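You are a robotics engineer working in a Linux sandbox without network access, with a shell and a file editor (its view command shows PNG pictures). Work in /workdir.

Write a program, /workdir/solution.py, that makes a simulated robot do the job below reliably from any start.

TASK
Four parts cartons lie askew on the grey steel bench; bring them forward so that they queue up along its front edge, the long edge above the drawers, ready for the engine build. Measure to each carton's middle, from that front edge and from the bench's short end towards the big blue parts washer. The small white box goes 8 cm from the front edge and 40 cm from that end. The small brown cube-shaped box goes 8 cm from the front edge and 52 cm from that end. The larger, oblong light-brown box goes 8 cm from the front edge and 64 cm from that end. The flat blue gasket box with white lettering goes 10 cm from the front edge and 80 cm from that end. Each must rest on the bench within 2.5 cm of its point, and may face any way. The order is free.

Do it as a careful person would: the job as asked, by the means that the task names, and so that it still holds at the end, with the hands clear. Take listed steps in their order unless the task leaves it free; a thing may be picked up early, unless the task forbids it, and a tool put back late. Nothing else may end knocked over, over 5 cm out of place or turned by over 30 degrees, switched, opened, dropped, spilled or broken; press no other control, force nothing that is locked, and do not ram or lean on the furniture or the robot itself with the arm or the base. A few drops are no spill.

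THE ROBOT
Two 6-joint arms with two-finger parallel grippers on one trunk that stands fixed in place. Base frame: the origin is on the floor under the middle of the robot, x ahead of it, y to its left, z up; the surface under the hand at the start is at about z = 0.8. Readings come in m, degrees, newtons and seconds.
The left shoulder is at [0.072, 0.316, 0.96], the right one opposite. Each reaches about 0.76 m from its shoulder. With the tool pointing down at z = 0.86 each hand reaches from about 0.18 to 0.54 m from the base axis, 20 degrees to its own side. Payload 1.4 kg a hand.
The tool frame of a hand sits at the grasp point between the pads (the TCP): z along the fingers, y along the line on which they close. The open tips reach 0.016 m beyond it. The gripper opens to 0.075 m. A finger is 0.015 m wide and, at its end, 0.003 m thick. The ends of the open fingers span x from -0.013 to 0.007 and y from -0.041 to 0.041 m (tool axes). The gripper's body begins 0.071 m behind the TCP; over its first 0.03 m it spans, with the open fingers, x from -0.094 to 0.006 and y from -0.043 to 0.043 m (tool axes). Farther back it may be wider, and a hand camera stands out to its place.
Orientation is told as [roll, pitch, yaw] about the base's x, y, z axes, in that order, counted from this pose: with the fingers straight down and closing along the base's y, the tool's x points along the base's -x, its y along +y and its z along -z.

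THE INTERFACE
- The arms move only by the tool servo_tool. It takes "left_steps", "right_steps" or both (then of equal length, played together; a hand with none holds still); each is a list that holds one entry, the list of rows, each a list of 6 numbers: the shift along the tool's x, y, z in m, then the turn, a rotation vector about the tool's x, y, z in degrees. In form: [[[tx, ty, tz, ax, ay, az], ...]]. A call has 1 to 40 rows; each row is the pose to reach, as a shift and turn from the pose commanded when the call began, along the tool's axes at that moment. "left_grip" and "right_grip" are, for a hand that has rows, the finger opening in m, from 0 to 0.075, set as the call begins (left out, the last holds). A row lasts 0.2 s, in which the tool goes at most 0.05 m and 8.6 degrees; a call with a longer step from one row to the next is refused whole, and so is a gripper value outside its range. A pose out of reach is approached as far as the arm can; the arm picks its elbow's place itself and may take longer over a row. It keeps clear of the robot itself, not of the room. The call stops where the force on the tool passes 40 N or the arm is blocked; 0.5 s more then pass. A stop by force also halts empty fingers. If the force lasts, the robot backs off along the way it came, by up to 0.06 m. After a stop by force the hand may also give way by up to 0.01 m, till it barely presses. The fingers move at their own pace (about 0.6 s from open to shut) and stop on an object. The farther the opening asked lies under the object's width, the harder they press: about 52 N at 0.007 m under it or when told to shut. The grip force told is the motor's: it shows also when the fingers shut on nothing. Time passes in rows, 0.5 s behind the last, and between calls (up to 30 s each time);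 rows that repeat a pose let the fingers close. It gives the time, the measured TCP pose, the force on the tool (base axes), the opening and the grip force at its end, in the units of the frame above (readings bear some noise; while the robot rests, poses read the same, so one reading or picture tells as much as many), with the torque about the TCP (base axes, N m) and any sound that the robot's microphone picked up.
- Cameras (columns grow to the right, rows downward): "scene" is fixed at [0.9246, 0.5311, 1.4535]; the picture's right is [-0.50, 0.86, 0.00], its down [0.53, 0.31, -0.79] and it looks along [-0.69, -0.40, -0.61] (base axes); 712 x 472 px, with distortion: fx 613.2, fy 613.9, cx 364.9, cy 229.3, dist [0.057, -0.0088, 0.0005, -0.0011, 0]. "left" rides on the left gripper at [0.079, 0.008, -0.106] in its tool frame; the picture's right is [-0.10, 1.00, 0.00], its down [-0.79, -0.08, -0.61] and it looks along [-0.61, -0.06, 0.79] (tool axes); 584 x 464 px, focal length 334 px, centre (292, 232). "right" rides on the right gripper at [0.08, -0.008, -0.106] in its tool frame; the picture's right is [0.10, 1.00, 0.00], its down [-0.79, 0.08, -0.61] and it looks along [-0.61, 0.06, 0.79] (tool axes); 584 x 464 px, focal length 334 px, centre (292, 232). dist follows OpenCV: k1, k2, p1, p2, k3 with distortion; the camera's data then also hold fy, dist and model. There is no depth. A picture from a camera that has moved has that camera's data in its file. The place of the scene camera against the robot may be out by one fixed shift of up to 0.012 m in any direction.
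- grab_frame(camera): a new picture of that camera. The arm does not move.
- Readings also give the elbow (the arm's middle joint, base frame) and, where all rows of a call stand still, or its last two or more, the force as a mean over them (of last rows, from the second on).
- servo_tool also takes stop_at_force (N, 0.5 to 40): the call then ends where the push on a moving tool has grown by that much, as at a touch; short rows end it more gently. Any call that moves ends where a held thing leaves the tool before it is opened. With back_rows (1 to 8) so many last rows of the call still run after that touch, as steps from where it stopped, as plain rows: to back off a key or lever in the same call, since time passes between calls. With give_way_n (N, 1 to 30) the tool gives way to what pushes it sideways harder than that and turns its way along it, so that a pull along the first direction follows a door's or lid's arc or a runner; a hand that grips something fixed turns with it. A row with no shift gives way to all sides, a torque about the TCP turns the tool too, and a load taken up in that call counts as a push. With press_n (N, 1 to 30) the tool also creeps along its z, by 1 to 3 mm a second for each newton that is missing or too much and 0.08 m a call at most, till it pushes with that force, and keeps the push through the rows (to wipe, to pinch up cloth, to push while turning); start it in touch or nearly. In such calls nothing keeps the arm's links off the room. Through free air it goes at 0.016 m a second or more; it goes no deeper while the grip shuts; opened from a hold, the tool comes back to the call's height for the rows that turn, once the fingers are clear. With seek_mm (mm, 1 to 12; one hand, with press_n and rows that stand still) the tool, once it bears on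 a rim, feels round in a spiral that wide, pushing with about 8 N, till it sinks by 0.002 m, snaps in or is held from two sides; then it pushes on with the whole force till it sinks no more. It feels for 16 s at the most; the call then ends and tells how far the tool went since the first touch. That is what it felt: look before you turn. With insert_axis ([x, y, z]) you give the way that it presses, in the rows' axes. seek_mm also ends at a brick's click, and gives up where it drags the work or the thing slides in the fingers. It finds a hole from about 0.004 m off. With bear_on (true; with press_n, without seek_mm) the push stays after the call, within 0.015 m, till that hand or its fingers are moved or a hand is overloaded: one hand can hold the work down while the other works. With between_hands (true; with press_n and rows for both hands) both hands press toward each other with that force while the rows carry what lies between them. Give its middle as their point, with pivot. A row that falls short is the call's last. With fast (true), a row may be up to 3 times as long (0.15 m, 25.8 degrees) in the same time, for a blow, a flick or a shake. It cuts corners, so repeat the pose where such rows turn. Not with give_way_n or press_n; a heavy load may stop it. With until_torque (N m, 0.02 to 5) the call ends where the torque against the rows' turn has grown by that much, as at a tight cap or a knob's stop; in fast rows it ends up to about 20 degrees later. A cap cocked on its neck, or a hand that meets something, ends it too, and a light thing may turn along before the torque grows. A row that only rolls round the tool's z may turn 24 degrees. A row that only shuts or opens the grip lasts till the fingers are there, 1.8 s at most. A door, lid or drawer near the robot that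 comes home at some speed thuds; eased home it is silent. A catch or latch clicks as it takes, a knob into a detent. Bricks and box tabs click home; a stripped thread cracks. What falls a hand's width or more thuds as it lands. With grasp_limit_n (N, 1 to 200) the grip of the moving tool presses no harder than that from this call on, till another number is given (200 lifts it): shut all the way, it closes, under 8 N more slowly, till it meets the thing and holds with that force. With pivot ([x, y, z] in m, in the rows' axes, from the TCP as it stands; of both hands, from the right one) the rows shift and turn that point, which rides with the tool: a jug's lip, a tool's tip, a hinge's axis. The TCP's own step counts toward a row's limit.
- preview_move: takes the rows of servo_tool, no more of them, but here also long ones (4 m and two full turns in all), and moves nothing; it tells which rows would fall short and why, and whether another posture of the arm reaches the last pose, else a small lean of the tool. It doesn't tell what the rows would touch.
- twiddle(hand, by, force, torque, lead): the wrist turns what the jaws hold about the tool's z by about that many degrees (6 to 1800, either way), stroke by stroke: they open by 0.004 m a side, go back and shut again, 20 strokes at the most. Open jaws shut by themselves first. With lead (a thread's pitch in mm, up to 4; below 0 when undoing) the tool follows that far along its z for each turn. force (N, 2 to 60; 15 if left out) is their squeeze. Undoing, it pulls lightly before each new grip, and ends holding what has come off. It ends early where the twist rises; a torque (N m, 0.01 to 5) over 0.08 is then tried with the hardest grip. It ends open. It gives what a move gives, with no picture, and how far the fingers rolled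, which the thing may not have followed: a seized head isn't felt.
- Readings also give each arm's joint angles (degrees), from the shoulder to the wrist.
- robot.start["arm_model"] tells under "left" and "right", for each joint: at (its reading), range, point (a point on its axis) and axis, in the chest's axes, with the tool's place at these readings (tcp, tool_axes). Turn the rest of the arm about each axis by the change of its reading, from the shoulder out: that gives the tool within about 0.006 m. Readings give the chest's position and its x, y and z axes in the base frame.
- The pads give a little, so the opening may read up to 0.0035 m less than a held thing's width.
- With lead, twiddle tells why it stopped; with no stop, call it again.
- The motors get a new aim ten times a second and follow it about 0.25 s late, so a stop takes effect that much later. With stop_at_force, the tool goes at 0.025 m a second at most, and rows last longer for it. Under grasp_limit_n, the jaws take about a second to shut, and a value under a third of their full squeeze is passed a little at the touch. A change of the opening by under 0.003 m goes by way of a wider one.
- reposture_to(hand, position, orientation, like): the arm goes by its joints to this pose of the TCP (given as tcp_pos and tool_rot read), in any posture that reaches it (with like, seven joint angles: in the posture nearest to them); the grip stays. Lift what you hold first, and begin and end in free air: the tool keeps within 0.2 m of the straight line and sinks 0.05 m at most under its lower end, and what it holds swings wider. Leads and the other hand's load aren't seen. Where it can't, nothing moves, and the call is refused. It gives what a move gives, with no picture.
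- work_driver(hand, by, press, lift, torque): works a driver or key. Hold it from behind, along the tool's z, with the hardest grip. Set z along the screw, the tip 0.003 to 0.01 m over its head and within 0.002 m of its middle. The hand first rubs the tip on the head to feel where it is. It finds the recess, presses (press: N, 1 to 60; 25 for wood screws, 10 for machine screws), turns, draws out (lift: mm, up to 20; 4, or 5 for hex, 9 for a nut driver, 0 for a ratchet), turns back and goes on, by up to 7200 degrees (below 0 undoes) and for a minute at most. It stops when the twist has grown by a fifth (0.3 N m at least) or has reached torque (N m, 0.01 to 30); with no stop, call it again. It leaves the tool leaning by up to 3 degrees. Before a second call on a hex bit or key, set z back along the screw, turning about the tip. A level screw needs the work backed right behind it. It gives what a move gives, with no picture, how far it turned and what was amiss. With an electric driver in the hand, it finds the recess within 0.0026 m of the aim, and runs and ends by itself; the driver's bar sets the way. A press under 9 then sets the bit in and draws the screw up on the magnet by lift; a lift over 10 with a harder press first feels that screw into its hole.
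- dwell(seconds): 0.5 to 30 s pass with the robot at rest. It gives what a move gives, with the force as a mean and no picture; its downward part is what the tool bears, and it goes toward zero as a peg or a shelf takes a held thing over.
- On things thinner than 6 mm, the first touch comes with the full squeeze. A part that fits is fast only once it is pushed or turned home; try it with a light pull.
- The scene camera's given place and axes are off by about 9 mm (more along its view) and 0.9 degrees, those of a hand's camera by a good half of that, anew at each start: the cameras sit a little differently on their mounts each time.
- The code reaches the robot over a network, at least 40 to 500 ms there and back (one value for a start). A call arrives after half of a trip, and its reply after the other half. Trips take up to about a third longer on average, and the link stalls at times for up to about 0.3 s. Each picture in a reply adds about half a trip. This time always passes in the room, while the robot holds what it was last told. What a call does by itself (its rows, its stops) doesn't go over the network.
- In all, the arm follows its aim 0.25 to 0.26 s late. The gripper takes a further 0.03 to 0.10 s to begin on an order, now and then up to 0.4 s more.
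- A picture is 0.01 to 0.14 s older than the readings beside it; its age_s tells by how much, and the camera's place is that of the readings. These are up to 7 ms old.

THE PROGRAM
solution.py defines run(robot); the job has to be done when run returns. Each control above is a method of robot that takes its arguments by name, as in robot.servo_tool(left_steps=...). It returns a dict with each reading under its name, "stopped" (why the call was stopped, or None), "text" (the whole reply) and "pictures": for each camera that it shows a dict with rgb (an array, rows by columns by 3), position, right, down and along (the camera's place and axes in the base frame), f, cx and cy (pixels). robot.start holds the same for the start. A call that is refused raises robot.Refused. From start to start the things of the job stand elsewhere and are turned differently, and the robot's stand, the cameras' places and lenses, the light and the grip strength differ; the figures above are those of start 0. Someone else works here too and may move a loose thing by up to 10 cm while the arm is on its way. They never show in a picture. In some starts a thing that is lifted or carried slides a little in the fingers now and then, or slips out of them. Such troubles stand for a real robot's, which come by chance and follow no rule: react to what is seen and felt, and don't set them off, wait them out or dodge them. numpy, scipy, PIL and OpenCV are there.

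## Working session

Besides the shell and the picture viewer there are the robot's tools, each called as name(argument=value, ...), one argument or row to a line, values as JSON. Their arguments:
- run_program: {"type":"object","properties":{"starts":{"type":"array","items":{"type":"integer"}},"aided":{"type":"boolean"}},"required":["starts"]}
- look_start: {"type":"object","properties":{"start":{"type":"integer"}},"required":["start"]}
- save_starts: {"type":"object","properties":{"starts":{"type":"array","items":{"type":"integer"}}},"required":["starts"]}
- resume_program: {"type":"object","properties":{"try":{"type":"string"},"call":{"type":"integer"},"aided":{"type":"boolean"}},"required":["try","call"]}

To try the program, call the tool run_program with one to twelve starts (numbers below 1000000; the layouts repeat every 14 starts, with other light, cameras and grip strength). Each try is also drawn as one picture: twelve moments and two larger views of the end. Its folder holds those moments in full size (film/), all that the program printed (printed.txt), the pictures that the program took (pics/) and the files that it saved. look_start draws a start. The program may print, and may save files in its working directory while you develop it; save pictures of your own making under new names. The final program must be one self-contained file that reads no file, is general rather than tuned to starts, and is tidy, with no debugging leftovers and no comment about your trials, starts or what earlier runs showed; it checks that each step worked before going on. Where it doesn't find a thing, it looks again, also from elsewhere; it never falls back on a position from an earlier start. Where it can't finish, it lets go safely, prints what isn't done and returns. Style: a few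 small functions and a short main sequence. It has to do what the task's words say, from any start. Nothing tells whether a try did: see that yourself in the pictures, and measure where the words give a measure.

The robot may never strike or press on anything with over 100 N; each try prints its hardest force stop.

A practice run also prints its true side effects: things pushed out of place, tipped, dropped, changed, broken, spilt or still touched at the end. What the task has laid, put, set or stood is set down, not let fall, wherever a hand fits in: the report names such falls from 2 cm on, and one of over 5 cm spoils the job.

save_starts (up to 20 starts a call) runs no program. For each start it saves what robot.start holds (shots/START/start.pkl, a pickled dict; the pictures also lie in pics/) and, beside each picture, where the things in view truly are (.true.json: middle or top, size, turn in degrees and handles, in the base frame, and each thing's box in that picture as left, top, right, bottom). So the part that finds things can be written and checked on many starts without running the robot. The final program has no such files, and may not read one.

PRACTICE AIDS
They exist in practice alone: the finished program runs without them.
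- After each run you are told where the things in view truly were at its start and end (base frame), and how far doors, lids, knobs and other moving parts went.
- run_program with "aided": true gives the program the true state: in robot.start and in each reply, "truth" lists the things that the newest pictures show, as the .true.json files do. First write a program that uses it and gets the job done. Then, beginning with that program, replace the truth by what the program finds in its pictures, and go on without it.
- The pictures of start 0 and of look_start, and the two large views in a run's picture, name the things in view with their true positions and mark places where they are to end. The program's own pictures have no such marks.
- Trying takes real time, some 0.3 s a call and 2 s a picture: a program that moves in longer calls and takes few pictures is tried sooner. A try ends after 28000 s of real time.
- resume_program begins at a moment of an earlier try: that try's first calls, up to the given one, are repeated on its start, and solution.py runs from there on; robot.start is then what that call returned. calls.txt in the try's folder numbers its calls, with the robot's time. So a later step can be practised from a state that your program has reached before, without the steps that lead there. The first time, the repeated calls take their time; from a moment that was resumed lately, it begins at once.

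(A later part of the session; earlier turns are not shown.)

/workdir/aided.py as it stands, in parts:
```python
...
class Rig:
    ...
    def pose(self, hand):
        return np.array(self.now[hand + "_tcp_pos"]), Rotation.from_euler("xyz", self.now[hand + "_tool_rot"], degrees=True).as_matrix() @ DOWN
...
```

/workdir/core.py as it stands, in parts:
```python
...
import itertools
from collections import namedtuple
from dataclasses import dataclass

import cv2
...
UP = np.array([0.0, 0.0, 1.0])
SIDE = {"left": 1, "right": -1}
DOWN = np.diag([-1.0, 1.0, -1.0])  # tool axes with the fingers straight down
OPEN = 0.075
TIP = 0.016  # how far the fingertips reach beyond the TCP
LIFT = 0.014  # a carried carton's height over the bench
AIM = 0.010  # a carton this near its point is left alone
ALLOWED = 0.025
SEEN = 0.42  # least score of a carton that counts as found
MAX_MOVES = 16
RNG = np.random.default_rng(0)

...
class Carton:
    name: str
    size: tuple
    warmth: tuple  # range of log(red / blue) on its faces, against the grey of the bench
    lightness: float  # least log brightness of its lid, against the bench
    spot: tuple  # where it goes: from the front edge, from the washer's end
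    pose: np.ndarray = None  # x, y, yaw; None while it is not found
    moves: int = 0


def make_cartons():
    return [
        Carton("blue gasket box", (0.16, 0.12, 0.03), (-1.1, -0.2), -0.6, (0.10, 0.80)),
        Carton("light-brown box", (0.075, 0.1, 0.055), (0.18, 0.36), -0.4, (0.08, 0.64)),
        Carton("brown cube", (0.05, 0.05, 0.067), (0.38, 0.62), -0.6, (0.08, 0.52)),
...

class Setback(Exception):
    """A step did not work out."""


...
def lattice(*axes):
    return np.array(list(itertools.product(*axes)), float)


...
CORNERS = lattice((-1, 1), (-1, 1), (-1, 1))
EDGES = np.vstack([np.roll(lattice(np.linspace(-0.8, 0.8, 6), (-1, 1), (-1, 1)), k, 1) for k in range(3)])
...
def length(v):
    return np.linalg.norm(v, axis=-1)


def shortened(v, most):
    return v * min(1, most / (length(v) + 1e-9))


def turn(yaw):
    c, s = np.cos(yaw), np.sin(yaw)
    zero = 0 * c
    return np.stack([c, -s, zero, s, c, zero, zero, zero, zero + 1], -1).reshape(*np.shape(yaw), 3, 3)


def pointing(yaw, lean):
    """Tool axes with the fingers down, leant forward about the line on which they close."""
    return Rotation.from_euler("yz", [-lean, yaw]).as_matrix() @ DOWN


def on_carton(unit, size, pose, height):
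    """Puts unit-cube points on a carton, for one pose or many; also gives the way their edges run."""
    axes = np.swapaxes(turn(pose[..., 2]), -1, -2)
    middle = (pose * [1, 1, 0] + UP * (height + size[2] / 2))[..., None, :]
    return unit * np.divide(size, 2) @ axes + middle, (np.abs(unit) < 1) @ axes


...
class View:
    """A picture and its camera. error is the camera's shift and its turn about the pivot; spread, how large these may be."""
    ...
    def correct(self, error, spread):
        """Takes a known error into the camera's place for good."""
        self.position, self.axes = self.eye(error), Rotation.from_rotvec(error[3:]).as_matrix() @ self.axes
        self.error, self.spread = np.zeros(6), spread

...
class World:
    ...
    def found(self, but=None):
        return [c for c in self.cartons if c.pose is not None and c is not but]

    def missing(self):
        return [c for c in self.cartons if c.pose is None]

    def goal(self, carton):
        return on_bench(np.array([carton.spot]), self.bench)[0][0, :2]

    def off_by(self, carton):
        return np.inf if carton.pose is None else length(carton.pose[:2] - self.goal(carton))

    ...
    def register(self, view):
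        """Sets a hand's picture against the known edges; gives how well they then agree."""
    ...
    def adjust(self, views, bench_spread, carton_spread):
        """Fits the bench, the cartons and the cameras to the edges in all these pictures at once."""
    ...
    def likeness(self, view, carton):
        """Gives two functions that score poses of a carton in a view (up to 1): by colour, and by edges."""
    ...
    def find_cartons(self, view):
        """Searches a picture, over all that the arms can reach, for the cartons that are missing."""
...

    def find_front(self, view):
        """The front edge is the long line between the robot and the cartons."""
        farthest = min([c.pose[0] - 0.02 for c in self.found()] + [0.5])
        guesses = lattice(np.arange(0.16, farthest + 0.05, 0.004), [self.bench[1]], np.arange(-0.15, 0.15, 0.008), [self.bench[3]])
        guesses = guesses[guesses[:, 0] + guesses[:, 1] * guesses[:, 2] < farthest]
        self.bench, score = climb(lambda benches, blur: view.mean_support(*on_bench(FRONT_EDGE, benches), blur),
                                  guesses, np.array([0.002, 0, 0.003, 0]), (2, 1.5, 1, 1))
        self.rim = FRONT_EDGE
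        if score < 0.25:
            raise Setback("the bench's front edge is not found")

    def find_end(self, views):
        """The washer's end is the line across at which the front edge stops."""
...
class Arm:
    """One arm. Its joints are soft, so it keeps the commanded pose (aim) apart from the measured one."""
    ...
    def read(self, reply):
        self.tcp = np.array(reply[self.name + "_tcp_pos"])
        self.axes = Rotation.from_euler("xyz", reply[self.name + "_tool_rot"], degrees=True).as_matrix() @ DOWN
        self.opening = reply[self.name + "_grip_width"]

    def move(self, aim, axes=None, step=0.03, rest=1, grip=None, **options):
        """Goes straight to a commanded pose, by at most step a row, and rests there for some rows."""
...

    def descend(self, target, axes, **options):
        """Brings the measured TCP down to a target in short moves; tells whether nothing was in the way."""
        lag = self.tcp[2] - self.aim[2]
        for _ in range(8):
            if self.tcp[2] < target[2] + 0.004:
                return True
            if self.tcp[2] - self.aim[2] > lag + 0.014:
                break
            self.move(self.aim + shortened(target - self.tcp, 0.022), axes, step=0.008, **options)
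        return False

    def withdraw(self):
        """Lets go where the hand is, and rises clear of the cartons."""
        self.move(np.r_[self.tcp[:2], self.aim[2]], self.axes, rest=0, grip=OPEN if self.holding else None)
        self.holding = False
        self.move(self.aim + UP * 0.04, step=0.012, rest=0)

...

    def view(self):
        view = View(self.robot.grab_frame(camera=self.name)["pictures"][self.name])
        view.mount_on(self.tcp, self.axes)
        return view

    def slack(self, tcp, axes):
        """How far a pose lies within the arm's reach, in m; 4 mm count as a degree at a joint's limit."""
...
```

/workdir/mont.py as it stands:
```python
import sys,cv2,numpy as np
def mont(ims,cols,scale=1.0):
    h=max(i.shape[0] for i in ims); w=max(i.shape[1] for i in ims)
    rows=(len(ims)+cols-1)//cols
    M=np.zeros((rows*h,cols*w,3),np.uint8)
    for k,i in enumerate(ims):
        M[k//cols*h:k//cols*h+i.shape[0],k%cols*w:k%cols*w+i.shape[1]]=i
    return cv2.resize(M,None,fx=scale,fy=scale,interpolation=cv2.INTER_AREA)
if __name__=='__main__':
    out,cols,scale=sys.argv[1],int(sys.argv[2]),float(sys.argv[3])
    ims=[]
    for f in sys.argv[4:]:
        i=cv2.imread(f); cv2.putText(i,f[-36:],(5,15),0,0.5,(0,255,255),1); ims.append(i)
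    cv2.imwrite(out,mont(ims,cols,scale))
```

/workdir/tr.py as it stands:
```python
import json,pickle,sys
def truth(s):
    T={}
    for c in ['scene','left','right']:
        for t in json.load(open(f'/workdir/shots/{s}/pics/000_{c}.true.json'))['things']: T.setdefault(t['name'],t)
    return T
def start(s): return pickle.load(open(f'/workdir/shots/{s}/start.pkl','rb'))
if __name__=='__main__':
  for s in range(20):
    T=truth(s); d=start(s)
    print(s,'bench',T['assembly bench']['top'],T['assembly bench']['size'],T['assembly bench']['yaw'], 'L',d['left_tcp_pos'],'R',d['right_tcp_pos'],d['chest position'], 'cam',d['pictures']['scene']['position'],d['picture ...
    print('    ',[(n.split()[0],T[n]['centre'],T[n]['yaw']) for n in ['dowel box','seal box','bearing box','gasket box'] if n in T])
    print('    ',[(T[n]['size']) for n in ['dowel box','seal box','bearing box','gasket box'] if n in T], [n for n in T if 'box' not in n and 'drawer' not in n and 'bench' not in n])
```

View /workdir/start0/pics/000_scene.png

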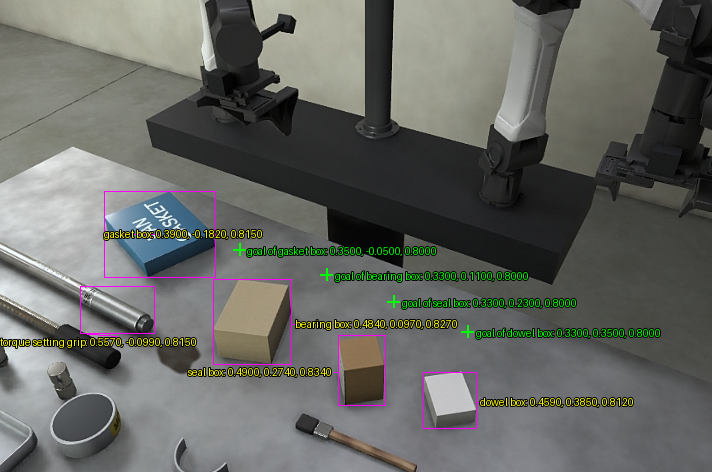

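```bash
cd /workdir; python tr.py | awk 'NR<=42' | grep -v '^     \[\[' | cut -c1-260; ls runs/005_start6; ls runs/005_start6/pics | head -50; sed -n 1,40p runs/005_start6/printed.txt
```

```text
0 bench [0.61, 0.09, 0.8] [1.26, 0.66] -90.0 L [0.1889, 0.5245, 1.01] R [0.2706, -0.0274, 1.0115] [-0.0, -0.0, 0.9601] cam [0.9246 0.5311 1.4535] (472, 712, 3) 613.2 (464, 584, 3) 334.3
     [('dowel', [0.459, 0.385, 0.812], 130.0), ('seal', [0.49, 0.274, 0.834], 130.0), ('bearing', [0.484, 0.097, 0.827], -70.0), ('gasket', [0.39, -0.182, 0.815], -110.0)]
1 bench [0.66, -0.01, 0.8] [1.26, 0.66] -90.0 L [0.2513, 0.4716, 1.0077] R [0.2621, -0.0729, 1.012] [-0.0, -0.0001, 0.96] cam [ 0.8867 -0.3859  1.6421] (472, 712, 3) 494.9 (464, 584, 3) 334.3
     [('dowel', [0.511, 0.245, 0.812], 91.0), ('seal', [0.503, 0.151, 0.834], -2.0), ('bearing', [0.522, -0.056, 0.827], -70.0), ('gasket', [0.436, -0.373, 0.815], -110.0)]
2 bench [0.66, 0.04, 0.8] [1.26, 0.66] -90.0 L [0.2216, 0.507, 1.0311] R [0.2644, -0.0716, 1.0115] [-0.0001, 0.0, 0.9599] cam [ 0.8953 -0.2995  1.6858] (472, 712, 3) 502.5 (464, 584, 3) 334.3
     [('dowel', [0.534, 0.444, 0.812], -129.0), ('seal', [0.515, 0.218, 0.834], 133.0), ('bearing', [0.505, 0.088, 0.827], -70.0), ('gasket', [0.415, -0.381, 0.815], -110.0)]
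3 bench [0.66, 0.09, 0.8] [1.26, 0.66] -90.0 L [0.1875, 0.5259, 1.0098] R [0.3978, -0.302, 0.8845] [0.0, -0.0001, 0.9602] cam [0.8663 0.2624 1.6876] (472, 712, 3) 604.6 (464, 584, 3) 334.3
     [('dowel', [0.539, 0.431, 0.812], -161.0), ('seal', [0.533, 0.338, 0.834], 8.0), ('bearing', [0.544, 0.158, 0.827], -70.0), ('gasket', [0.438, -0.161, 0.815], -110.0)]
4 bench [0.66, -0.01, 0.8] [1.26, 0.66] -90.0 L [0.2499, 0.4803, 1.0093] R [0.2561, -0.0976, 1.0105] [0.0001, -0.0, 0.9601] cam [1.4532 0.2185 1.6146] (472, 712, 3) 640.6 (464, 584, 3) 334.3
     [('dowel', [0.515, 0.325, 0.812], 133.0), ('seal', [0.505, 0.107, 0.834], 83.0), ('bearing', [0.529, -0.024, 0.827], -70.0), ('gasket', [0.428, -0.361, 0.815], -110.0)]
5 bench [0.61, -0.01, 0.8] [1.26, 0.66] -90.0 L [0.2446, 0.4839, 1.0099] R [0.2668, -0.0597, 1.0111] [-0.0001, 0.0, 0.9601] cam [ 0.6133 -0.5487  1.6844] (472, 712, 3) 439.1 (464, 584, 3) 334.3
     [('dowel', [0.454, 0.261, 0.812], 46.0), ('seal', [0.477, 0.16, 0.834], 74.0), ('bearing', [0.455, 0.063, 0.827], -70.0), ('gasket', [0.372, -0.393, 0.815], -110.0)]
6 bench [0.71, -0.01, 0.8] [1.26, 0.66] -90.0 L [0.2496, 0.4743, 1.0292] R [0.3061, -0.1345, 1.0119] [0.0, -0.0003, 0.9601] cam [ 1.0743 -0.2291  1.5635] (472, 712, 3) 640.6 (464, 584, 3) 334.3
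     [('dowel', [0.567, 0.269, 0.812], 163.0), ('seal', [0.548, 0.175, 0.834], 44.0), ('bearing', [0.537, -0.048, 0.827], -70.0), ('gasket', [0.481, -0.362, 0.815], -110.0)]
7 bench [0.61, 0.09, 0.8] [1.26, 0.66] -90.0 L [0.1778, 0.5313, 1.0103] R [0.3969, -0.2977, 0.8845] [0.0, 0.0002, 0.96] cam [ 0.8621 -0.0961  1.6292] (472, 712, 3) 580.1 (464, 584, 3) 334.3
     [('dowel', [0.486, 0.502, 0.812], 134.0), ('seal', [0.481, 0.255, 0.834], 127.0), ('bearing', [0.45, 0.151, 0.827], -70.0), ('gasket', [0.372, -0.167, 0.815], -110.0)]
8 bench [0.66, 0.04, 0.8] [1.26, 0.66] -90.0 L [0.216, 0.5147, 1.0109] R [0.2664, -0.0537, 1.0118] [0.0001, -0.0001, 0.96] cam [ 1.0142 -0.275   1.4757] (472, 712, 3) 614.2 (464, 584, 3) 334.3
     [('dowel', [0.526, 0.366, 0.812], 82.0), ('seal', [0.506, 0.24, 0.834], -21.0), ('bearing', [0.514, 0.139, 0.827], -70.0), ('gasket', [0.418, -0.263, 0.815], -110.0)]
9 bench [0.71, -0.01, 0.8] [1.26, 0.66] -90.0 L [0.2374, 0.4963, 1.0098] R [0.2619, -0.0726, 1.0116] [0.0002, 0.0, 0.96] cam [0.9089 0.6337 1.4674] (472, 712, 3) 613.4 (464, 584, 3) 334.3
     [('dowel', [0.574, 0.346, 0.812], -174.0), ('seal', [0.584, 0.227, 0.834], -25.0), ('bearing', [0.562, 0.071, 0.827], -70.0), ('gasket', [0.477, -0.275, 0.815], -110.0)]
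10 bench [0.66, 0.04, 0.8] [1.26, 0.66] -90.0 L [0.2219, 0.5075, 1.0104] R [0.2676, -0.0515, 1.0117] [0.0, -0.0001, 0.96] cam [ 1.1266 -0.2068  1.4441] (472, 712, 3) 557.9 (464, 584, 3) 334.3
     [('dowel', [0.538, 0.417, 0.812], -118.0), ('seal', [0.505, 0.205, 0.834], 133.0), ('bearing', [0.535, 0.099, 0.827], -70.0), ('gasket', [0.421, -0.334, 0.815], -110.0)]
11 bench [0.66, 0.04, 0.8] [1.26, 0.66] -90.0 L [0.285, 0.1726, 1.0115] R [0.2777, -0.0174, 1.0109] [0.0, 0.0001, 0.96] cam [0.6421 0.5727 1.6343] (472, 712, 3) 477.4 (464, 584, 3) 334.3
     [('dowel', [0.513, 0.419, 0.812], -107.0), ('seal', [0.537, 0.233, 0.834], -107.0), ('bearing', [0.532, 0.108, 0.827], -70.0), ('gasket', [0.435, -0.359, 0.815], -110.0)]
12 bench [0.71, 0.04, 0.8] [1.26, 0.66] -90.0 L [0.2932, 0.1623, 1.0117] R [0.2614, -0.0756, 1.0119] [-0.0001, 0.0001, 0.9601] cam [ 1.1902 -0.2097  1.4364] (472, 712, 3) 523.4 (464, 584, 3) 334.3
     [('dowel', [0.549, 0.412, 0.812], -139.0), ('seal', [0.553, 0.199, 0.834], -103.0), ('bearing', [0.54, 0.046, 0.827], -70.0), ('gasket', [0.479, -0.397, 0.815], -110.0)]
13 bench [0.66, 0.04, 0.8] [1.26, 0.66] -90.0 L [0.2299, 0.4949, 1.0102] R [0.2654, -0.0605, 1.0119] [-0.0001, -0.0001, 0.96] cam [0.8029 0.5362 1.6308] (472, 712, 3) 606.1 (464, 584, 3) 334.3
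     [('dowel', [0.527, 0.315, 0.812], 20.0), ('seal', [0.51, 0.225, 0.834], 115.0), ('bearing', [0.536, -0.009, 0.827], -70.0), ('gasket', [0.443, -0.321, 0.815], -110.0)]
calls.txt
film
film.png
log.pkl
pics
printed.txt
solution.py
000_left.json
000_left.png
000_right.json
000_right.png
000_scene.json
000_scene.png
004_scene.json
004_scene.png
006_left.json
006_left.png
008_left.json
008_left.png
011_left.json
011_left.png
015_right.json
015_right.png
017_right.json
017_right.png
020_scene.json
020_scene.png
024_left.json
024_left.png
028_left.json
028_left.png
033_left.json
033_left.png
039_scene.json
039_scene.png
043_left.json
043_left.png
047_scene.json
047_scene.png
051_left.json
051_left.png
054_left.json
054_left.png
060_left.json
060_left.png
066_scene.json
066_scene.png
070_right.json
070_right.png
074_right.json
074_right.png
079_right.json
079_right.png
085_scene.json
085_scene.png
089_left.json
089_left.png
   1.7 park     l [0.17 0.5  1.  ] err [0 0 0] rot 0.9 F [2.3, 2.4, 2.0] g 0.075  
   5.5 park     r [ 0.17 -0.5   1.  ] err [-2  2 -1] rot 0.2 F [-0.4, 2.7, -1.2] g 0.075  
   TRUTH first [('seal', [0.548, 0.175, 0.834], 44.0, 0), ('dowe', [0.567, 0.269, 0.812], 163.0, 0), ('bear', [0.537, -0.048, 0.827], -70.0, 0), ('gask', [0.481, -0.362, 0.815], -110.0, 0)]
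   8.1 survey   l [0.21 0.52 1.05] err [-2  0 -2] rot 0.5 F [-2.4, -3.5, -3.9] g 0.0038  
  10.6 survey   l [0.25 0.42 1.08] err [ 0 -1  0] rot 0.4 F [0.8, 2.7, 1.9] g 0.0038  
  13.9 survey   l [0.26 0.2  1.06] err [-2 -1  0] rot 0.6 F [-1.2, 2.0, -1.7] g 0.0038  
  17.6 park     l [0.17 0.5  1.  ] err [-2 -3  1] rot 0.3 F [-1.0, -3.6, -1.2] g 0.0749  
  19.9 survey   r [ 0.23 -0.38  1.05] err [ 0 -2 -4] rot 0.6 F [-1.1, -0.5, -1.8] g 0.0031  
  23.2 survey   r [ 0.26 -0.15  1.06] err [-3 -1  0] rot 0.8 F [-1.3, -1.7, -3.9] g 0.0031  
  27.2 park     r [ 0.17 -0.5   1.  ] err [ 1  1 -1] rot 0.4 F [-1.0, 2.1, -1.8] g 0.0748  
   TRUTH second [('seal', [0.548, 0.175, 0.834], 44.0, 0), ('dowe', [0.567, 0.269, 0.812], 163.0, 0), ('bear', [0.537, -0.048, 0.827], -70.0, 0), ('gask', [0.481, -0.362, 0.815], -110.0, 0)]
PLAN seal box left (array([314.,  20.]), np.float64(0.03), np.float64(0.029))
  32.0 above    l [0.548 0.175 0.928] err [-1  3  1] rot 0.8 F [-12.3, 2.8, -3.9] g 0.0749  
  33.6 hover    l [0.548 0.175 0.903] err [-1  3 -3] rot 0.8 F [5.7, -0.7, 0.6] g 0.0749  
  36.4 down     l [0.549 0.172 0.85 ] err [0 2 1] rot 0.4 F [0.2, -0.8, 1.3] g 0.0749  
      want [0.548 0.175 0.847] [0.5489 0.1743 0.8509]
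  39.2 shut     l [0.549 0.172 0.85 ] err [-1  0  1] rot 0.1 F [-2.3, -0.1, 0.2] g 0.0498  
      box [0.549, 0.176, 0.834] 44.0 0 tcp [0.548 0.173 0.851] goal [0.43 0.13]
  41.5 lift     l [0.548 0.173 0.876] err [ -4   1 -10] rot 1.3 F [-3.2, 0.5, -3.3] g 0.0498  
  44.3 carry    l [0.43  0.13  0.871] err [-1  0 -7] rot 1.4 F [5.1, -0.8, -1.3] g 0.0498  
  47.1 lower    l [0.43  0.13  0.839] err [ 2  0 12] rot 0.5 F [-0.6, 0.2, 5.0] g 0.0497  
      box [0.434, 0.135, 0.834] 44.0 0 tcp [0.432 0.13  0.85 ] goal [0.43 0.13]
  49.3 open     l [0.43  0.13  0.839] err [ 3 -1  7] rot 0.7 F [0.1, 0.2, 1.9] g 0.0749  
  51.3 up       l [0.43  0.13  0.909] err [-2  2 -9] rot 1.1 F [0.0, 0.2, -1.6] g 0.0749  
  52.4 rise     l [0.428 0.132 0.93 ] err [-1  2 -7] rot 0.9 F [0.3, -0.3, -1.9] g 0.0749  
  56.6 park     l [0.17 0.5  1.  ] err [ 1 -2  0] rot 0.4 F [-1.8, -3.2, -1.1] g 0.0749  
   TRUTH after seal box [('seal', [0.434, 0.135, 0.834], 44.0, 0), ('dowe', [0.567, 0.269, 0.812], 163.0, 0), ('bear', [0.537, -0.048, 0.827], -70.0, 0), ('gask', [0.481, -0.362, 0.815], -110.0, 0)]
PLAN dowel box left (array([343.,  20.]), np.float64(0.046), np.float64(0.025))
  61.3 above    l [0.567 0.269 0.886] err [2 2 4] rot 0.9 F [5.6, 0.7, 2.2] g 0.0749  
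  62.9 hover    l [0.567 0.269 0.861] err [2 1 8] rot 1.0 F [-0.3, -0.2, 1.6] g 0.0749  
MOVED
  64.8 rise     l [0.569 0.27  0.93 ] err [0 1 3] rot 0.8 F [-13.9, 1.1, -3.1] g 0.0749  
  69.0 park     l [0.17 0.5  1.  ] err [ 1  0 -2] rot 0.4 F [0.9, -0.3, -0.1] g 0.0749  
   TRUTH moved [('seal', [0.434, 0.135, 0.834], 44.0, 0), ('dowe', [0.6, 0.229, 0.812], 158.0, 0), ('bear', [0.537, -0.048, 0.827], -70.0, 0), ('gask', [0.481, -0.362, 0.815], -110.0, 0)]
PLAN dowel box left (array([338.,  25.]), np.float64(0.031), np.float64(0.025))
  74.2 above    l [0.6   0.229 0.886] err [-1  2  4] rot 0.7 F [-12.9, 2.2, -3.0] g 0.0749  
  75.7 hover    l [0.6   0.229 0.861] err [1 2 6] rot 0.6 F [2.2, 0.2, 1.4] g 0.0749  
  78.2 down     l [0.599 0.227 0.817] err [3 2 9] rot 0.8 F [0.1, 0.4, 1.7] g 0.0749  
      want [0.6   0.229 0.823] [0.6021 0.2295 0.8251]
  80.3 shut     l [0.599 0.227 0.817] err [3 1 7] rot 1.0 F [0.1, 0.3, 0.9] g 0.0596  
```

```bash
cd /workdir; cat runs/005_start6/pics/006_left.json; echo; cat runs/005_start6/pics/008_left.json; echo; P=runs/005_start6/pics; python mont.py v/m.png 3 0.8 $P/006_left.png $P/008_left.png $P/011_left.png $P/015_right.png $P/024_left.png $P/070_right.png
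```

```text
{"position": [0.1069, 0.5187, 1.1352], "right": [0.0033, 0.9997, 0.0252], "down": [0.6507, -0.0213, 0.759], "along": [0.7593, 0.014, -0.6506], "f": 334.3, "cx": 292.0, "cy": 232.0, "age_s": 0.03}
{"position": [0.1403, 0.4194, 1.1557], "right": [0.0121, 0.9996, 0.0279], "down": [0.5648, -0.0299, 0.8246], "along": [0.8251, 0.0058, -0.5649], "f": 334.3, "cx": 292.0, "cy": 232.0, "age_s": 0.039}
```

View /workdir/v/m.png

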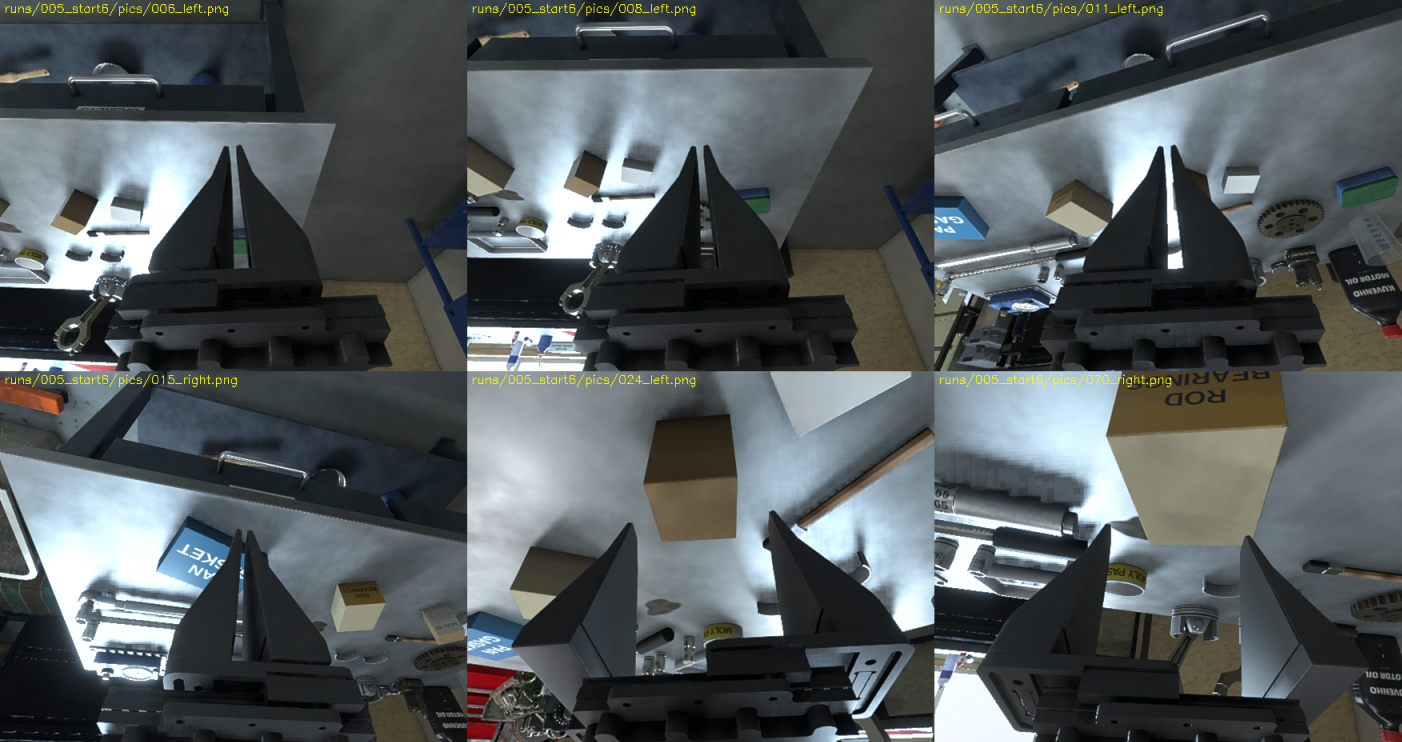

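```bash
cd /workdir; cat > t2.py <<'E'
from core import *
class R: pass
import tr
r=R(); r.start=tr.start(0)
A={n:Arm(r,n) for n in SIDE}
cam=np.array([0.079,0.008,-0.106]); ax=np.array([[-0.10,1,0],[-.79,-.08,-.61],[-.61,-.06,.79]])
def uv(tcp,axes,p):
    q=ax@(axes.T@(p-tcp)-cam); return 334*q[:2]/q[2]+[292,232]
for front in (.2,.25,.3,.35,.4):
  for y,yaw in ((.52,.15),(.38,0),(.14,-.1)):
    best=[]
    for x in np.arange(.1,.4,.01):
      for z in np.arange(.95,1.16,.01):
        for lean in range(0,36,2):
            R_=pointing(yaw+.1*0,np.radians(lean)); p=np.array([x,y,z])
            s=A['left'].slack(p,R_)
            if s<.012: continue
            f=uv(p,R_,np.array([front,y,.8]))[1]; c=uv(p,R_,np.array([front+.22,y,.83]))[1]
            if f<45: continue
            best.append((c,round(x,2),round(z,2),lean,round(s,3),round(f)))
    best.sort()
    print(front,y,[ (round(b[0]),)+tuple(map(float,b[1:])) for b in best[:2]])
E
python t2.py
```

```text
0.2 0.52 [(1, 0.4, 0.98, 34.0, 0.131, 303328.0), (13, 0.4, 0.97, 34.0, 0.137, 22551.0)]
0.2 0.38 [(1, 0.4, 0.98, 34.0, 0.177, 132038.0), (13, 0.4, 0.97, 34.0, 0.185, 20400.0)]
0.2 0.14 [(13, 0.4, 0.97, 34.0, 0.162, 47220.0), (25, 0.4, 0.96, 34.0, 0.169, 15356.0)]
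0.25 0.52 [(180, 0.11, 1.04, 34.0, 0.012, 51.0), (182, 0.12, 1.03, 34.0, 0.028, 51.0)]
0.25 0.38 [(189, 0.15, 1.0, 34.0, 0.024, 48.0), (192, 0.15, 1.01, 32.0, 0.02, 49.0)]
0.25 0.14 [(181, 0.13, 1.02, 34.0, 0.021, 47.0), (184, 0.12, 1.02, 34.0, 0.012, 56.0)]
0.3 0.52 [(175, 0.14, 1.06, 34.0, 0.015, 52.0), (177, 0.15, 1.05, 34.0, 0.031, 52.0)]
0.3 0.38 [(178, 0.17, 1.05, 32.0, 0.015, 45.0), (180, 0.17, 1.03, 34.0, 0.029, 50.0)]
0.3 0.14 [(173, 0.15, 1.05, 34.0, 0.014, 49.0), (175, 0.16, 1.04, 34.0, 0.031, 48.0)]
0.35 0.52 [(167, 0.18, 1.08, 34.0, 0.024, 46.0), (169, 0.19, 1.07, 34.0, 0.039, 45.0)]
0.35 0.38 [(170, 0.18, 1.07, 34.0, 0.012, 52.0), (172, 0.19, 1.08, 32.0, 0.013, 49.0)]
0.35 0.14 [(168, 0.18, 1.07, 34.0, 0.023, 49.0), (169, 0.19, 1.08, 32.0, 0.02, 46.0)]
0.4 0.52 [(163, 0.21, 1.1, 34.0, 0.023, 47.0), (165, 0.22, 1.11, 32.0, 0.013, 45.0)]
0.4 0.38 [(161, 0.21, 1.1, 34.0, 0.017, 46.0), (163, 0.22, 1.09, 34.0, 0.033, 46.0)]
0.4 0.14 [(161, 0.2, 1.1, 34.0, 0.013, 50.0), (163, 0.21, 1.09, 34.0, 0.029, 50.0)]
```

```bash
cd /workdir; python - <<'E'
s=open('core.py').read()
a=s.index('    def withdraw(self):'); b=s.index('    def view(self):')
s=s[:a]+'''    def follow(self, spots, check, **options):
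        """Takes the measured TCP through these spots at its present height, and calls check after each stretch."""
        for spot in spots:
            for _ in range(int(length(spot - self.tcp[:2]) / STRETCH) + 4):
                if length(spot - self.tcp[:2]) < 0.004:
                    break
                self.move(self.aim + np.r_[shortened(spot - self.tcp[:2], STRETCH), 0], step=0.012, **options)
                check()
                if length((self.aim - self.tcp)[:2]) > 0.07:
                    raise Setback("something is in the way")

    def park(self):
        """Rises clear of the cartons and goes to the robot's side, out of the scene camera's way."""
        if self.tcp[2] < CLEAR:
            self.move(np.r_[self.tcp[:2], self.aim[2]], self.axes)  # a strained arm would drag a carton along
            self.move(self.aim + UP * (CLEAR + 0.015 - self.tcp[2]), step=0.015, rest=0)
        self.aim, self.aim_axes = self.tcp, self.axes
        self.move(np.array([0.14, 0.5 * self.side, 1.0]), pointing(0.8 * self.side, 0), grip=OPEN)
        self.aim, self.aim_axes = self.tcp, self.axes

'''+s[b:]
s=s.replace('''LIFT = 0.014  # a carried carton's height over the bench
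''','''CLEAR = 0.92  # from this height of the TCP on, the hand passes over the cartons
STRETCH = 0.06  # how far a carton is moved between two checks
''')
s=s.replace('from collections import namedtuple\n','from collections import namedtuple\nfrom contextlib import suppress\n')
s=s.replace('''    moves: int = 0

''','''    moves: int = 0

    @property
    def fits_hand(self):
        return max(self.size[:2]) < OPEN - 0.005

''',1)
s+='''

# ---------------------------------------------------------------- looking

def scene_view(robot):
    return View(robot.grab_frame(camera="scene")["pictures"]["scene"])


def sweep(arms, world, aside):
    """Looks over the bench with the hands' cameras; gives the pictures that agree with what is known."""
    views = []
    for arm, places in zip(arms, ((0.52, 0.38, 0.16), (-0.12, -0.34))):
        for y in np.add(places, aside):
            arm.move(np.array([max(0.21, world.bench[0] - 0.08), y, 1.04]), pointing(0.6 * (y - 0.3 * arm.side), 0.25), rest=3)
            views.append(arm.view())
        arm.park()
    views = [view for view in views if world.register(view) > AGREED]
    for view in views:
        world.find_cartons(view)
    return views


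def survey(robot, arms, world, aside):
    """Finds the bench's corner, and sets the scene camera right against the hands' cameras."""
    scene = scene_view(robot)
    world.find_anew(scene)
    world.find_front(scene)
    world.adjust([scene], FREE_BENCH * [1, 0.01, 1, 1], FREE_CARTON)
    views = sweep(arms, world, aside)
    world.adjust([scene] + views, FREE_BENCH * [1, 0.01, 1, 1], FREE_CARTON)
    world.find_end([scene] + views)
    world.adjust([scene] + views, FREE_BENCH, FREE_CARTON)
    world.scene_error = scene.error


def look(robot, arms, world):
    """Finds all cartons anew, with the hands' cameras too if the scene camera misses one."""
    views = [scene_view(robot)]
    views[0].correct(world.scene_error, np.full(6, FIXED))
    world.find_anew(views[0])
    for aside in (0, 0.06):
        if world.missing():
            views += sweep(arms, world, aside)
    world.adjust(views, np.full(4, FIXED), FREE_CARTON)


def hand_error(arm, world, carton):
    """Checks from close by that the carton is still there; gives the shift and turn by which the hand is off."""
    view = arm.view()
    world.register(view)
    world.adjust([view], np.full(4, FIXED), FREE_CARTON / 10)
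    _, by_edges = world.likeness(view, carton)
    if by_edges(carton.pose[None], 1)[0] < SEEN or length(view.error[:3]) > 0.025:
        raise Setback("it is no longer where it was seen")
    return view.error[:3], Rotation.from_rotvec(view.error[3:]).as_matrix()


# ---------------------------------------------------------------- planning

def block(low, high, unit=CORNERS):
    return (np.add(low, high) + unit * np.subtract(high, low)) / 2


def hand_shape(opening):
    """Points on the fingers, the gripper's body and its camera, in tool axes."""
    tip, root = block((-0.013, 0, 0.014), (0.007, 0.004, TIP)), block((-0.06, -0.012, -0.071), (0.007, 0.016, -0.06))
    finger = np.vstack(np.linspace(tip, root, 6)) + [0, opening / 2, 0]
    body, camera = block((-0.094, -0.055, -0.11), (0.006, 0.055, -0.071), EDGES), block((0.06, -0.025, -0.125), (0.1, 0.025, -0.087))
    return np.vstack([finger, finger * [1, -1, 1], body, camera])


def crowding(world, carton, points, route):
    """By how much the points, shifted along the route, come nearer to other cartons than they should."""
    shifts = np.vstack([np.linspace(a, b, 8) for a, b in zip([np.zeros(2), *route], route)])
    points, gap = points + np.pad(shifts, ((0, 0), (0, 1)))[:, None], np.ones(len(shifts))
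    for other in world.found(carton):
        middle = np.r_[other.pose[:2], world.bench[3] + other.size[2] / 2]
        beyond = np.abs((points - middle) @ turn(other.pose[2])) - np.divide(other.size, 2)
        gap = np.minimum(gap, (length(beyond.clip(0)) + beyond.max(-1).clip(None, 0)).min(1))
    lack = (MARGIN - gap).clip(0)
    return lack.max() + lack.mean()


def best_route(world, carton):
    """The carton's way to its point, straight or with one bend, as shifts from where it is; and that way's cost."""
    whole = world.goal(carton) - carton.pose[:2]
    outline = on_carton(np.vstack([CORNERS, EDGES]), carton.size, carton.pose, world.bench[3] + 0.01)[0]
    bends = lattice(np.linspace(whole[0], max(0, whole[0] + 0.1), 5), whole[1] / 2 + np.linspace(-0.18, 0.18, 13))
    routes = [[whole]] + [[bend, whole] for bend in bends]
    costs = [100 * crowding(world, carton, outline, route) + 0.2 * len(route)
             + 5 * (length(route[0]) + length(whole - route[0]) - length(whole)) for route in routes]
    return routes[np.argmin(costs)], min(costs)


def holds(carton):
    """Ways to take a carton: the hand's yaw and opening, the fingertips' height, and a cost."""
    if not carton.fits_hand:
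        return [(yaw, 0.55 * min(carton.size[:2]), carton.size[2], 0) for yaw in np.radians(range(-90, 91, 15))]
    return [(carton.pose[2] + k * np.pi / 2 + askew, OPEN, max(0.008, carton.size[2] - 0.035),
             40 * (carton.size[1 - k % 2] - min(carton.size[:2])) + 3 * abs(askew))
            for k in range(4) for askew in (0, -0.25, 0.25)]


def plans_for(arms, world, carton):
    """All ways in which an arm can bring the carton to its point."""
    route, route_cost = best_route(world, carton)
    for arm, (yaw, opening, height, hold_cost), lean in itertools.product(arms, holds(carton), np.radians(range(0, 50, 5))):
        axes = pointing(yaw, lean)
        tcp = np.r_[carton.pose[:2], world.bench[3] + height] - TIP * axes[:, 2] * (UP if carton.fits_hand else 1)
        hover = tcp - axes[:, 2] * (carton.size[2] - height + 0.025) / np.cos(lean)
        slack = min(arm.slack(p, axes) for p in [hover, tcp] + [tcp + np.r_[shift, 0] for shift in route])
        shape = hand_shape(opening) @ axes.T + tcp
        if slack > 0.004 and shape[:, 2].min() > world.bench[3] - 0.003:
            cost = (route_cost + hold_cost + 100 * crowding(world, carton, shape, route) + 40 * max(0, 0.03 - slack)
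                    + lean + 0.3 * (1 - np.cos(yaw)) + abs(world.goal(carton)[1] - 0.3 * arm.side) + carton.moves)
            yield Plan(cost, carton, arm, axes, opening, hover - carton.pose * [1, 1, 0], tcp - carton.pose * [1, 1, 0], route)


# ---------------------------------------------------------------- moving a carton

def carry(arm, route):
    """Grips the carton between the fingers, carries it just clear of the bench and sets it down."""
    def check():
        if arm.opening < 0.04:
            raise Setback("it is not in the fingers")

    start = arm.tcp
    try:
        arm.move(arm.aim, rest=0, grip=0.0, grasp_limit_n=20)
        check()
        arm.move(np.r_[arm.aim[:2], start[2] + 0.023], step=0.008)
        check()
        arm.follow(start[:2] + route, check)
    finally:
        with suppress(Setback):
            check()
            arm.move(np.r_[arm.aim[:2], start[2] - 0.012], step=0.006)
        arm.move(arm.aim, rest=2, grip=OPEN)


def slide(arm, route):
    """Presses lightly on the carton's lid and draws it over the bench."""
    def check():
        if arm.tcp[2] < start[2] - 0.015:
            raise Setback("the fingers have left its lid")

    start, press = arm.tcp, dict(press_n=4, insert_axis=(-UP @ arm.aim_axes).tolist())
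    arm.move(arm.aim, rest=6, **press)
    check()
    creep = shortened(route[-1] - np.vstack([np.zeros(2), route])[-2], 0.005)  # the lid lags behind the pads
    arm.follow(start[:2] + np.array(route) + creep, check, **press)


def bring(world, plan):
    arm, carton = plan.arm, plan.carton
    hover = carton.pose * [1, 1, 0] + plan.hover
    arm.move(np.r_[hover[:2], max(hover[2] + 0.025, CLEAR)], plan.axes, rest=0)
    arm.move(hover, step=0.01, rest=3)
    shift, twist = hand_error(arm, world, carton)
    target, axes = carton.pose * [1, 1, 0] + plan.hold - shift, twist.T @ plan.axes
    arm.move(arm.aim + (target + plan.hover - plan.hold - arm.tcp) * [1, 1, 0], axes, step=0.01, rest=2, grip=plan.opening)
    if not arm.descend(target) and carton.fits_hand:
        raise Setback("the fingers do not get down beside it")
    carton.moves += 1
    (carry if carton.fits_hand else slide)(arm, plan.route)


# ---------------------------------------------------------------- the job

def queue_up(robot, arms, world):
    for arm in arms:
        arm.park()
    for aside in (0, 0.06, -0.06):
        try:
            survey(robot, arms, world, aside)
            break
        except Setback as trouble:
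            print("Survey:", trouble)
    else:
        raise Setback("the bench could not be measured")
    look(robot, arms, world)
    for _ in range(MAX_MOVES):
        astray = [c for c in world.found() if world.off_by(c) > AIM + 0.002 * c.moves]
        plan = min((p for c in astray for p in plans_for(arms, world, c)), key=lambda p: p.cost, default=None)
        if plan is None:
            return
        try:
            bring(world, plan)
        except Setback as trouble:
            print(f"{plan.carton.name}: {trouble}")
        plan.arm.park()
        look(robot, arms, world)


def run(robot):
    arms, world = [Arm(robot, name) for name in SIDE], World()
    try:
        queue_up(robot, arms, world)
    except (Setback, robot.Refused) as trouble:
        print("Not done:", trouble)
        for arm in arms:
            with suppress(Setback, robot.Refused):
                arm.park()
        return
    for carton in world.cartons:
        off = world.off_by(carton)
        state = "not found" if carton.pose is None else f"{100 * off:.1f} cm from its point"
        print(f"{'Done' if off < ALLOWED else 'Not done'}: {carton.name}, {state}")
'''
s=s.replace('''MAX_MOVES = 16
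''','''AGREED = 0.3  # least score of a hand's picture against the known edges
MARGIN = 0.02  # the room that is kept from other cartons
MAX_MOVES = 16
# How far a fit may move the bench (corner x, corner y, yaw, height) and a carton (x, y, yaw).
FREE_BENCH, FREE_CARTON, FIXED = np.array([0.05, 0.05, 0.05, 0.004]), np.array([0.03, 0.03, 0.3]), 1e-5
''')
s=s.replace('''class Setback(''','''Plan = namedtuple("Plan", "cost carton arm axes opening hover hold route")


class Setback(''')
s=s.replace('''    def find_front(self, view):''','''    def find_anew(self, view):
        for carton in self.cartons:
            carton.pose = None
        for _ in range(2):  # a half-hidden carton shows only once the one before it is known
            self.find_cartons(view)

    def find_front(self, view):''')
s=s.replace('def descend(self, target, axes, **options):','def descend(self, target):').replace("shortened(target - self.tcp, 0.022), axes, step=0.008, **options)","shortened(target - self.tcp, 0.022), step=0.008)")
open('core.py','w').write(s)
E
cat > devtail.py <<'E'


# ======================================================= development only
import pickle, time
NAMES = {"blue gasket box": "gasket box", "light-brown box": "bearing box", "brown cube": "seal box", "white box": "dowel box"}
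LOG, TRUTH, DETAIL = [], {}, []
def say(*a): DETAIL.append(' '.join(map(str, a)))
def mm(v): return np.round(np.asarray(v) * 1000).astype(int).tolist()
class Spy:
    def __init__(self, robot):
        self.robot, self.start, self.Refused = robot, robot.start, robot.Refused
        LOG.append(('start', {}, robot.start)); self.note(robot.start)
    def note(self, r): TRUTH.update({t['name']: t for t in r.get('truth') or []})
    def grab_frame(self, **k):
        r = self.robot.grab_frame(**k); LOG.append(('grab_frame', k, r)); self.note(r); return r
    def servo_tool(self, **k):
        r = self.robot.servo_tool(**k); LOG.append(('servo_tool', k, r)); return r
def report(world, tag):
    out = []
    for c in world.cartons:
        t = TRUTH.get(NAMES[c.name])
        if c.pose is None: out.append('MISSING'); continue
        s = str(mm(c.pose[:2] - world.goal(c)))
        if t and 'assembly bench' in TRUTH:
            b = TRUTH['assembly bench']['top']
            s += '/' + str(mm(np.array(t['centre'][:2]) - [b[0] - .36 + c.spot[0], b[1] + .66 - c.spot[1]]))
        out.append(s.replace(' ', ''))
    say(tag, *out)
def patch(owner, name, after):
    f = owner[name] if isinstance(owner, dict) else getattr(owner, name)
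    def g(*a, **k):
        try:
            r = f(*a, **k)
        except Setback as e:
            say('  SETBACK in', name, e); raise
        after(r, *a, **k); return r
    owner.__setitem__(name, g) if isinstance(owner, dict) else setattr(owner, name, g)
G = globals()
patch(G, 'look', lambda r, robot, arms, world: report(world, 'LOOK'))
patch(G, 'survey', lambda r, robot, arms, world, aside: say('SURVEY', world.bench.round(4), mm(world.scene_error)))
patch(World, 'register', lambda r, w, v: say('  reg %.2f' % r, mm(v.error)))
patch(G, 'hand_error', lambda r, arm, w, c: say('  hand', mm(r[0]), np.degrees(Rotation.from_matrix(r[1]).as_rotvec()).round(1)))
def moved(r, arm, aim, axes=None, step=0, rest=0, grip=None, **o):
    x = LOG[-1][2]
    say(f"    {len(LOG)-1:3d} {x['clock']:6.1f}", arm.name[0], mm(aim), 'err', mm(arm.tcp - aim), 'rot %.1f' % np.degrees(Rotation.from_matrix(arm.aim_axes.T @ arm.axes).magnitude()), 'F', x[arm.name + '_contact_force'], 'g', arm.opening, 'P' if 'press_n' in o else '', 'OOR' if 'out of reach' in x['text'] else '')
patch(Arm, 'move', moved)
_bring = bring
def bring(world, p):
    e = Rotation.from_matrix(p.axes @ DOWN).as_euler('yzx', degrees=True).round()
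    say('PLAN', p.carton.name, p.arm.name, 'cost %.2f' % p.cost, 'lean', -e[0], 'yaw', e[1], 'at', mm(p.carton.pose[:2]), 'route', mm(p.route))
    _bring(world, p)
_run = run
def run(robot):
    try:
        _run(Spy(robot))
    finally:
        if not getattr(robot, 'replay', False):
            pickle.dump(LOG, open('log.pkl', 'wb')); open('detail.txt', 'w').write('\n'.join(DETAIL) + '\n')
E
cat > mk.sh <<'E'
cat core.py devtail.py > solution.py
E
sh mk.sh; python -c "import solution"
```

```text
(no output)
```

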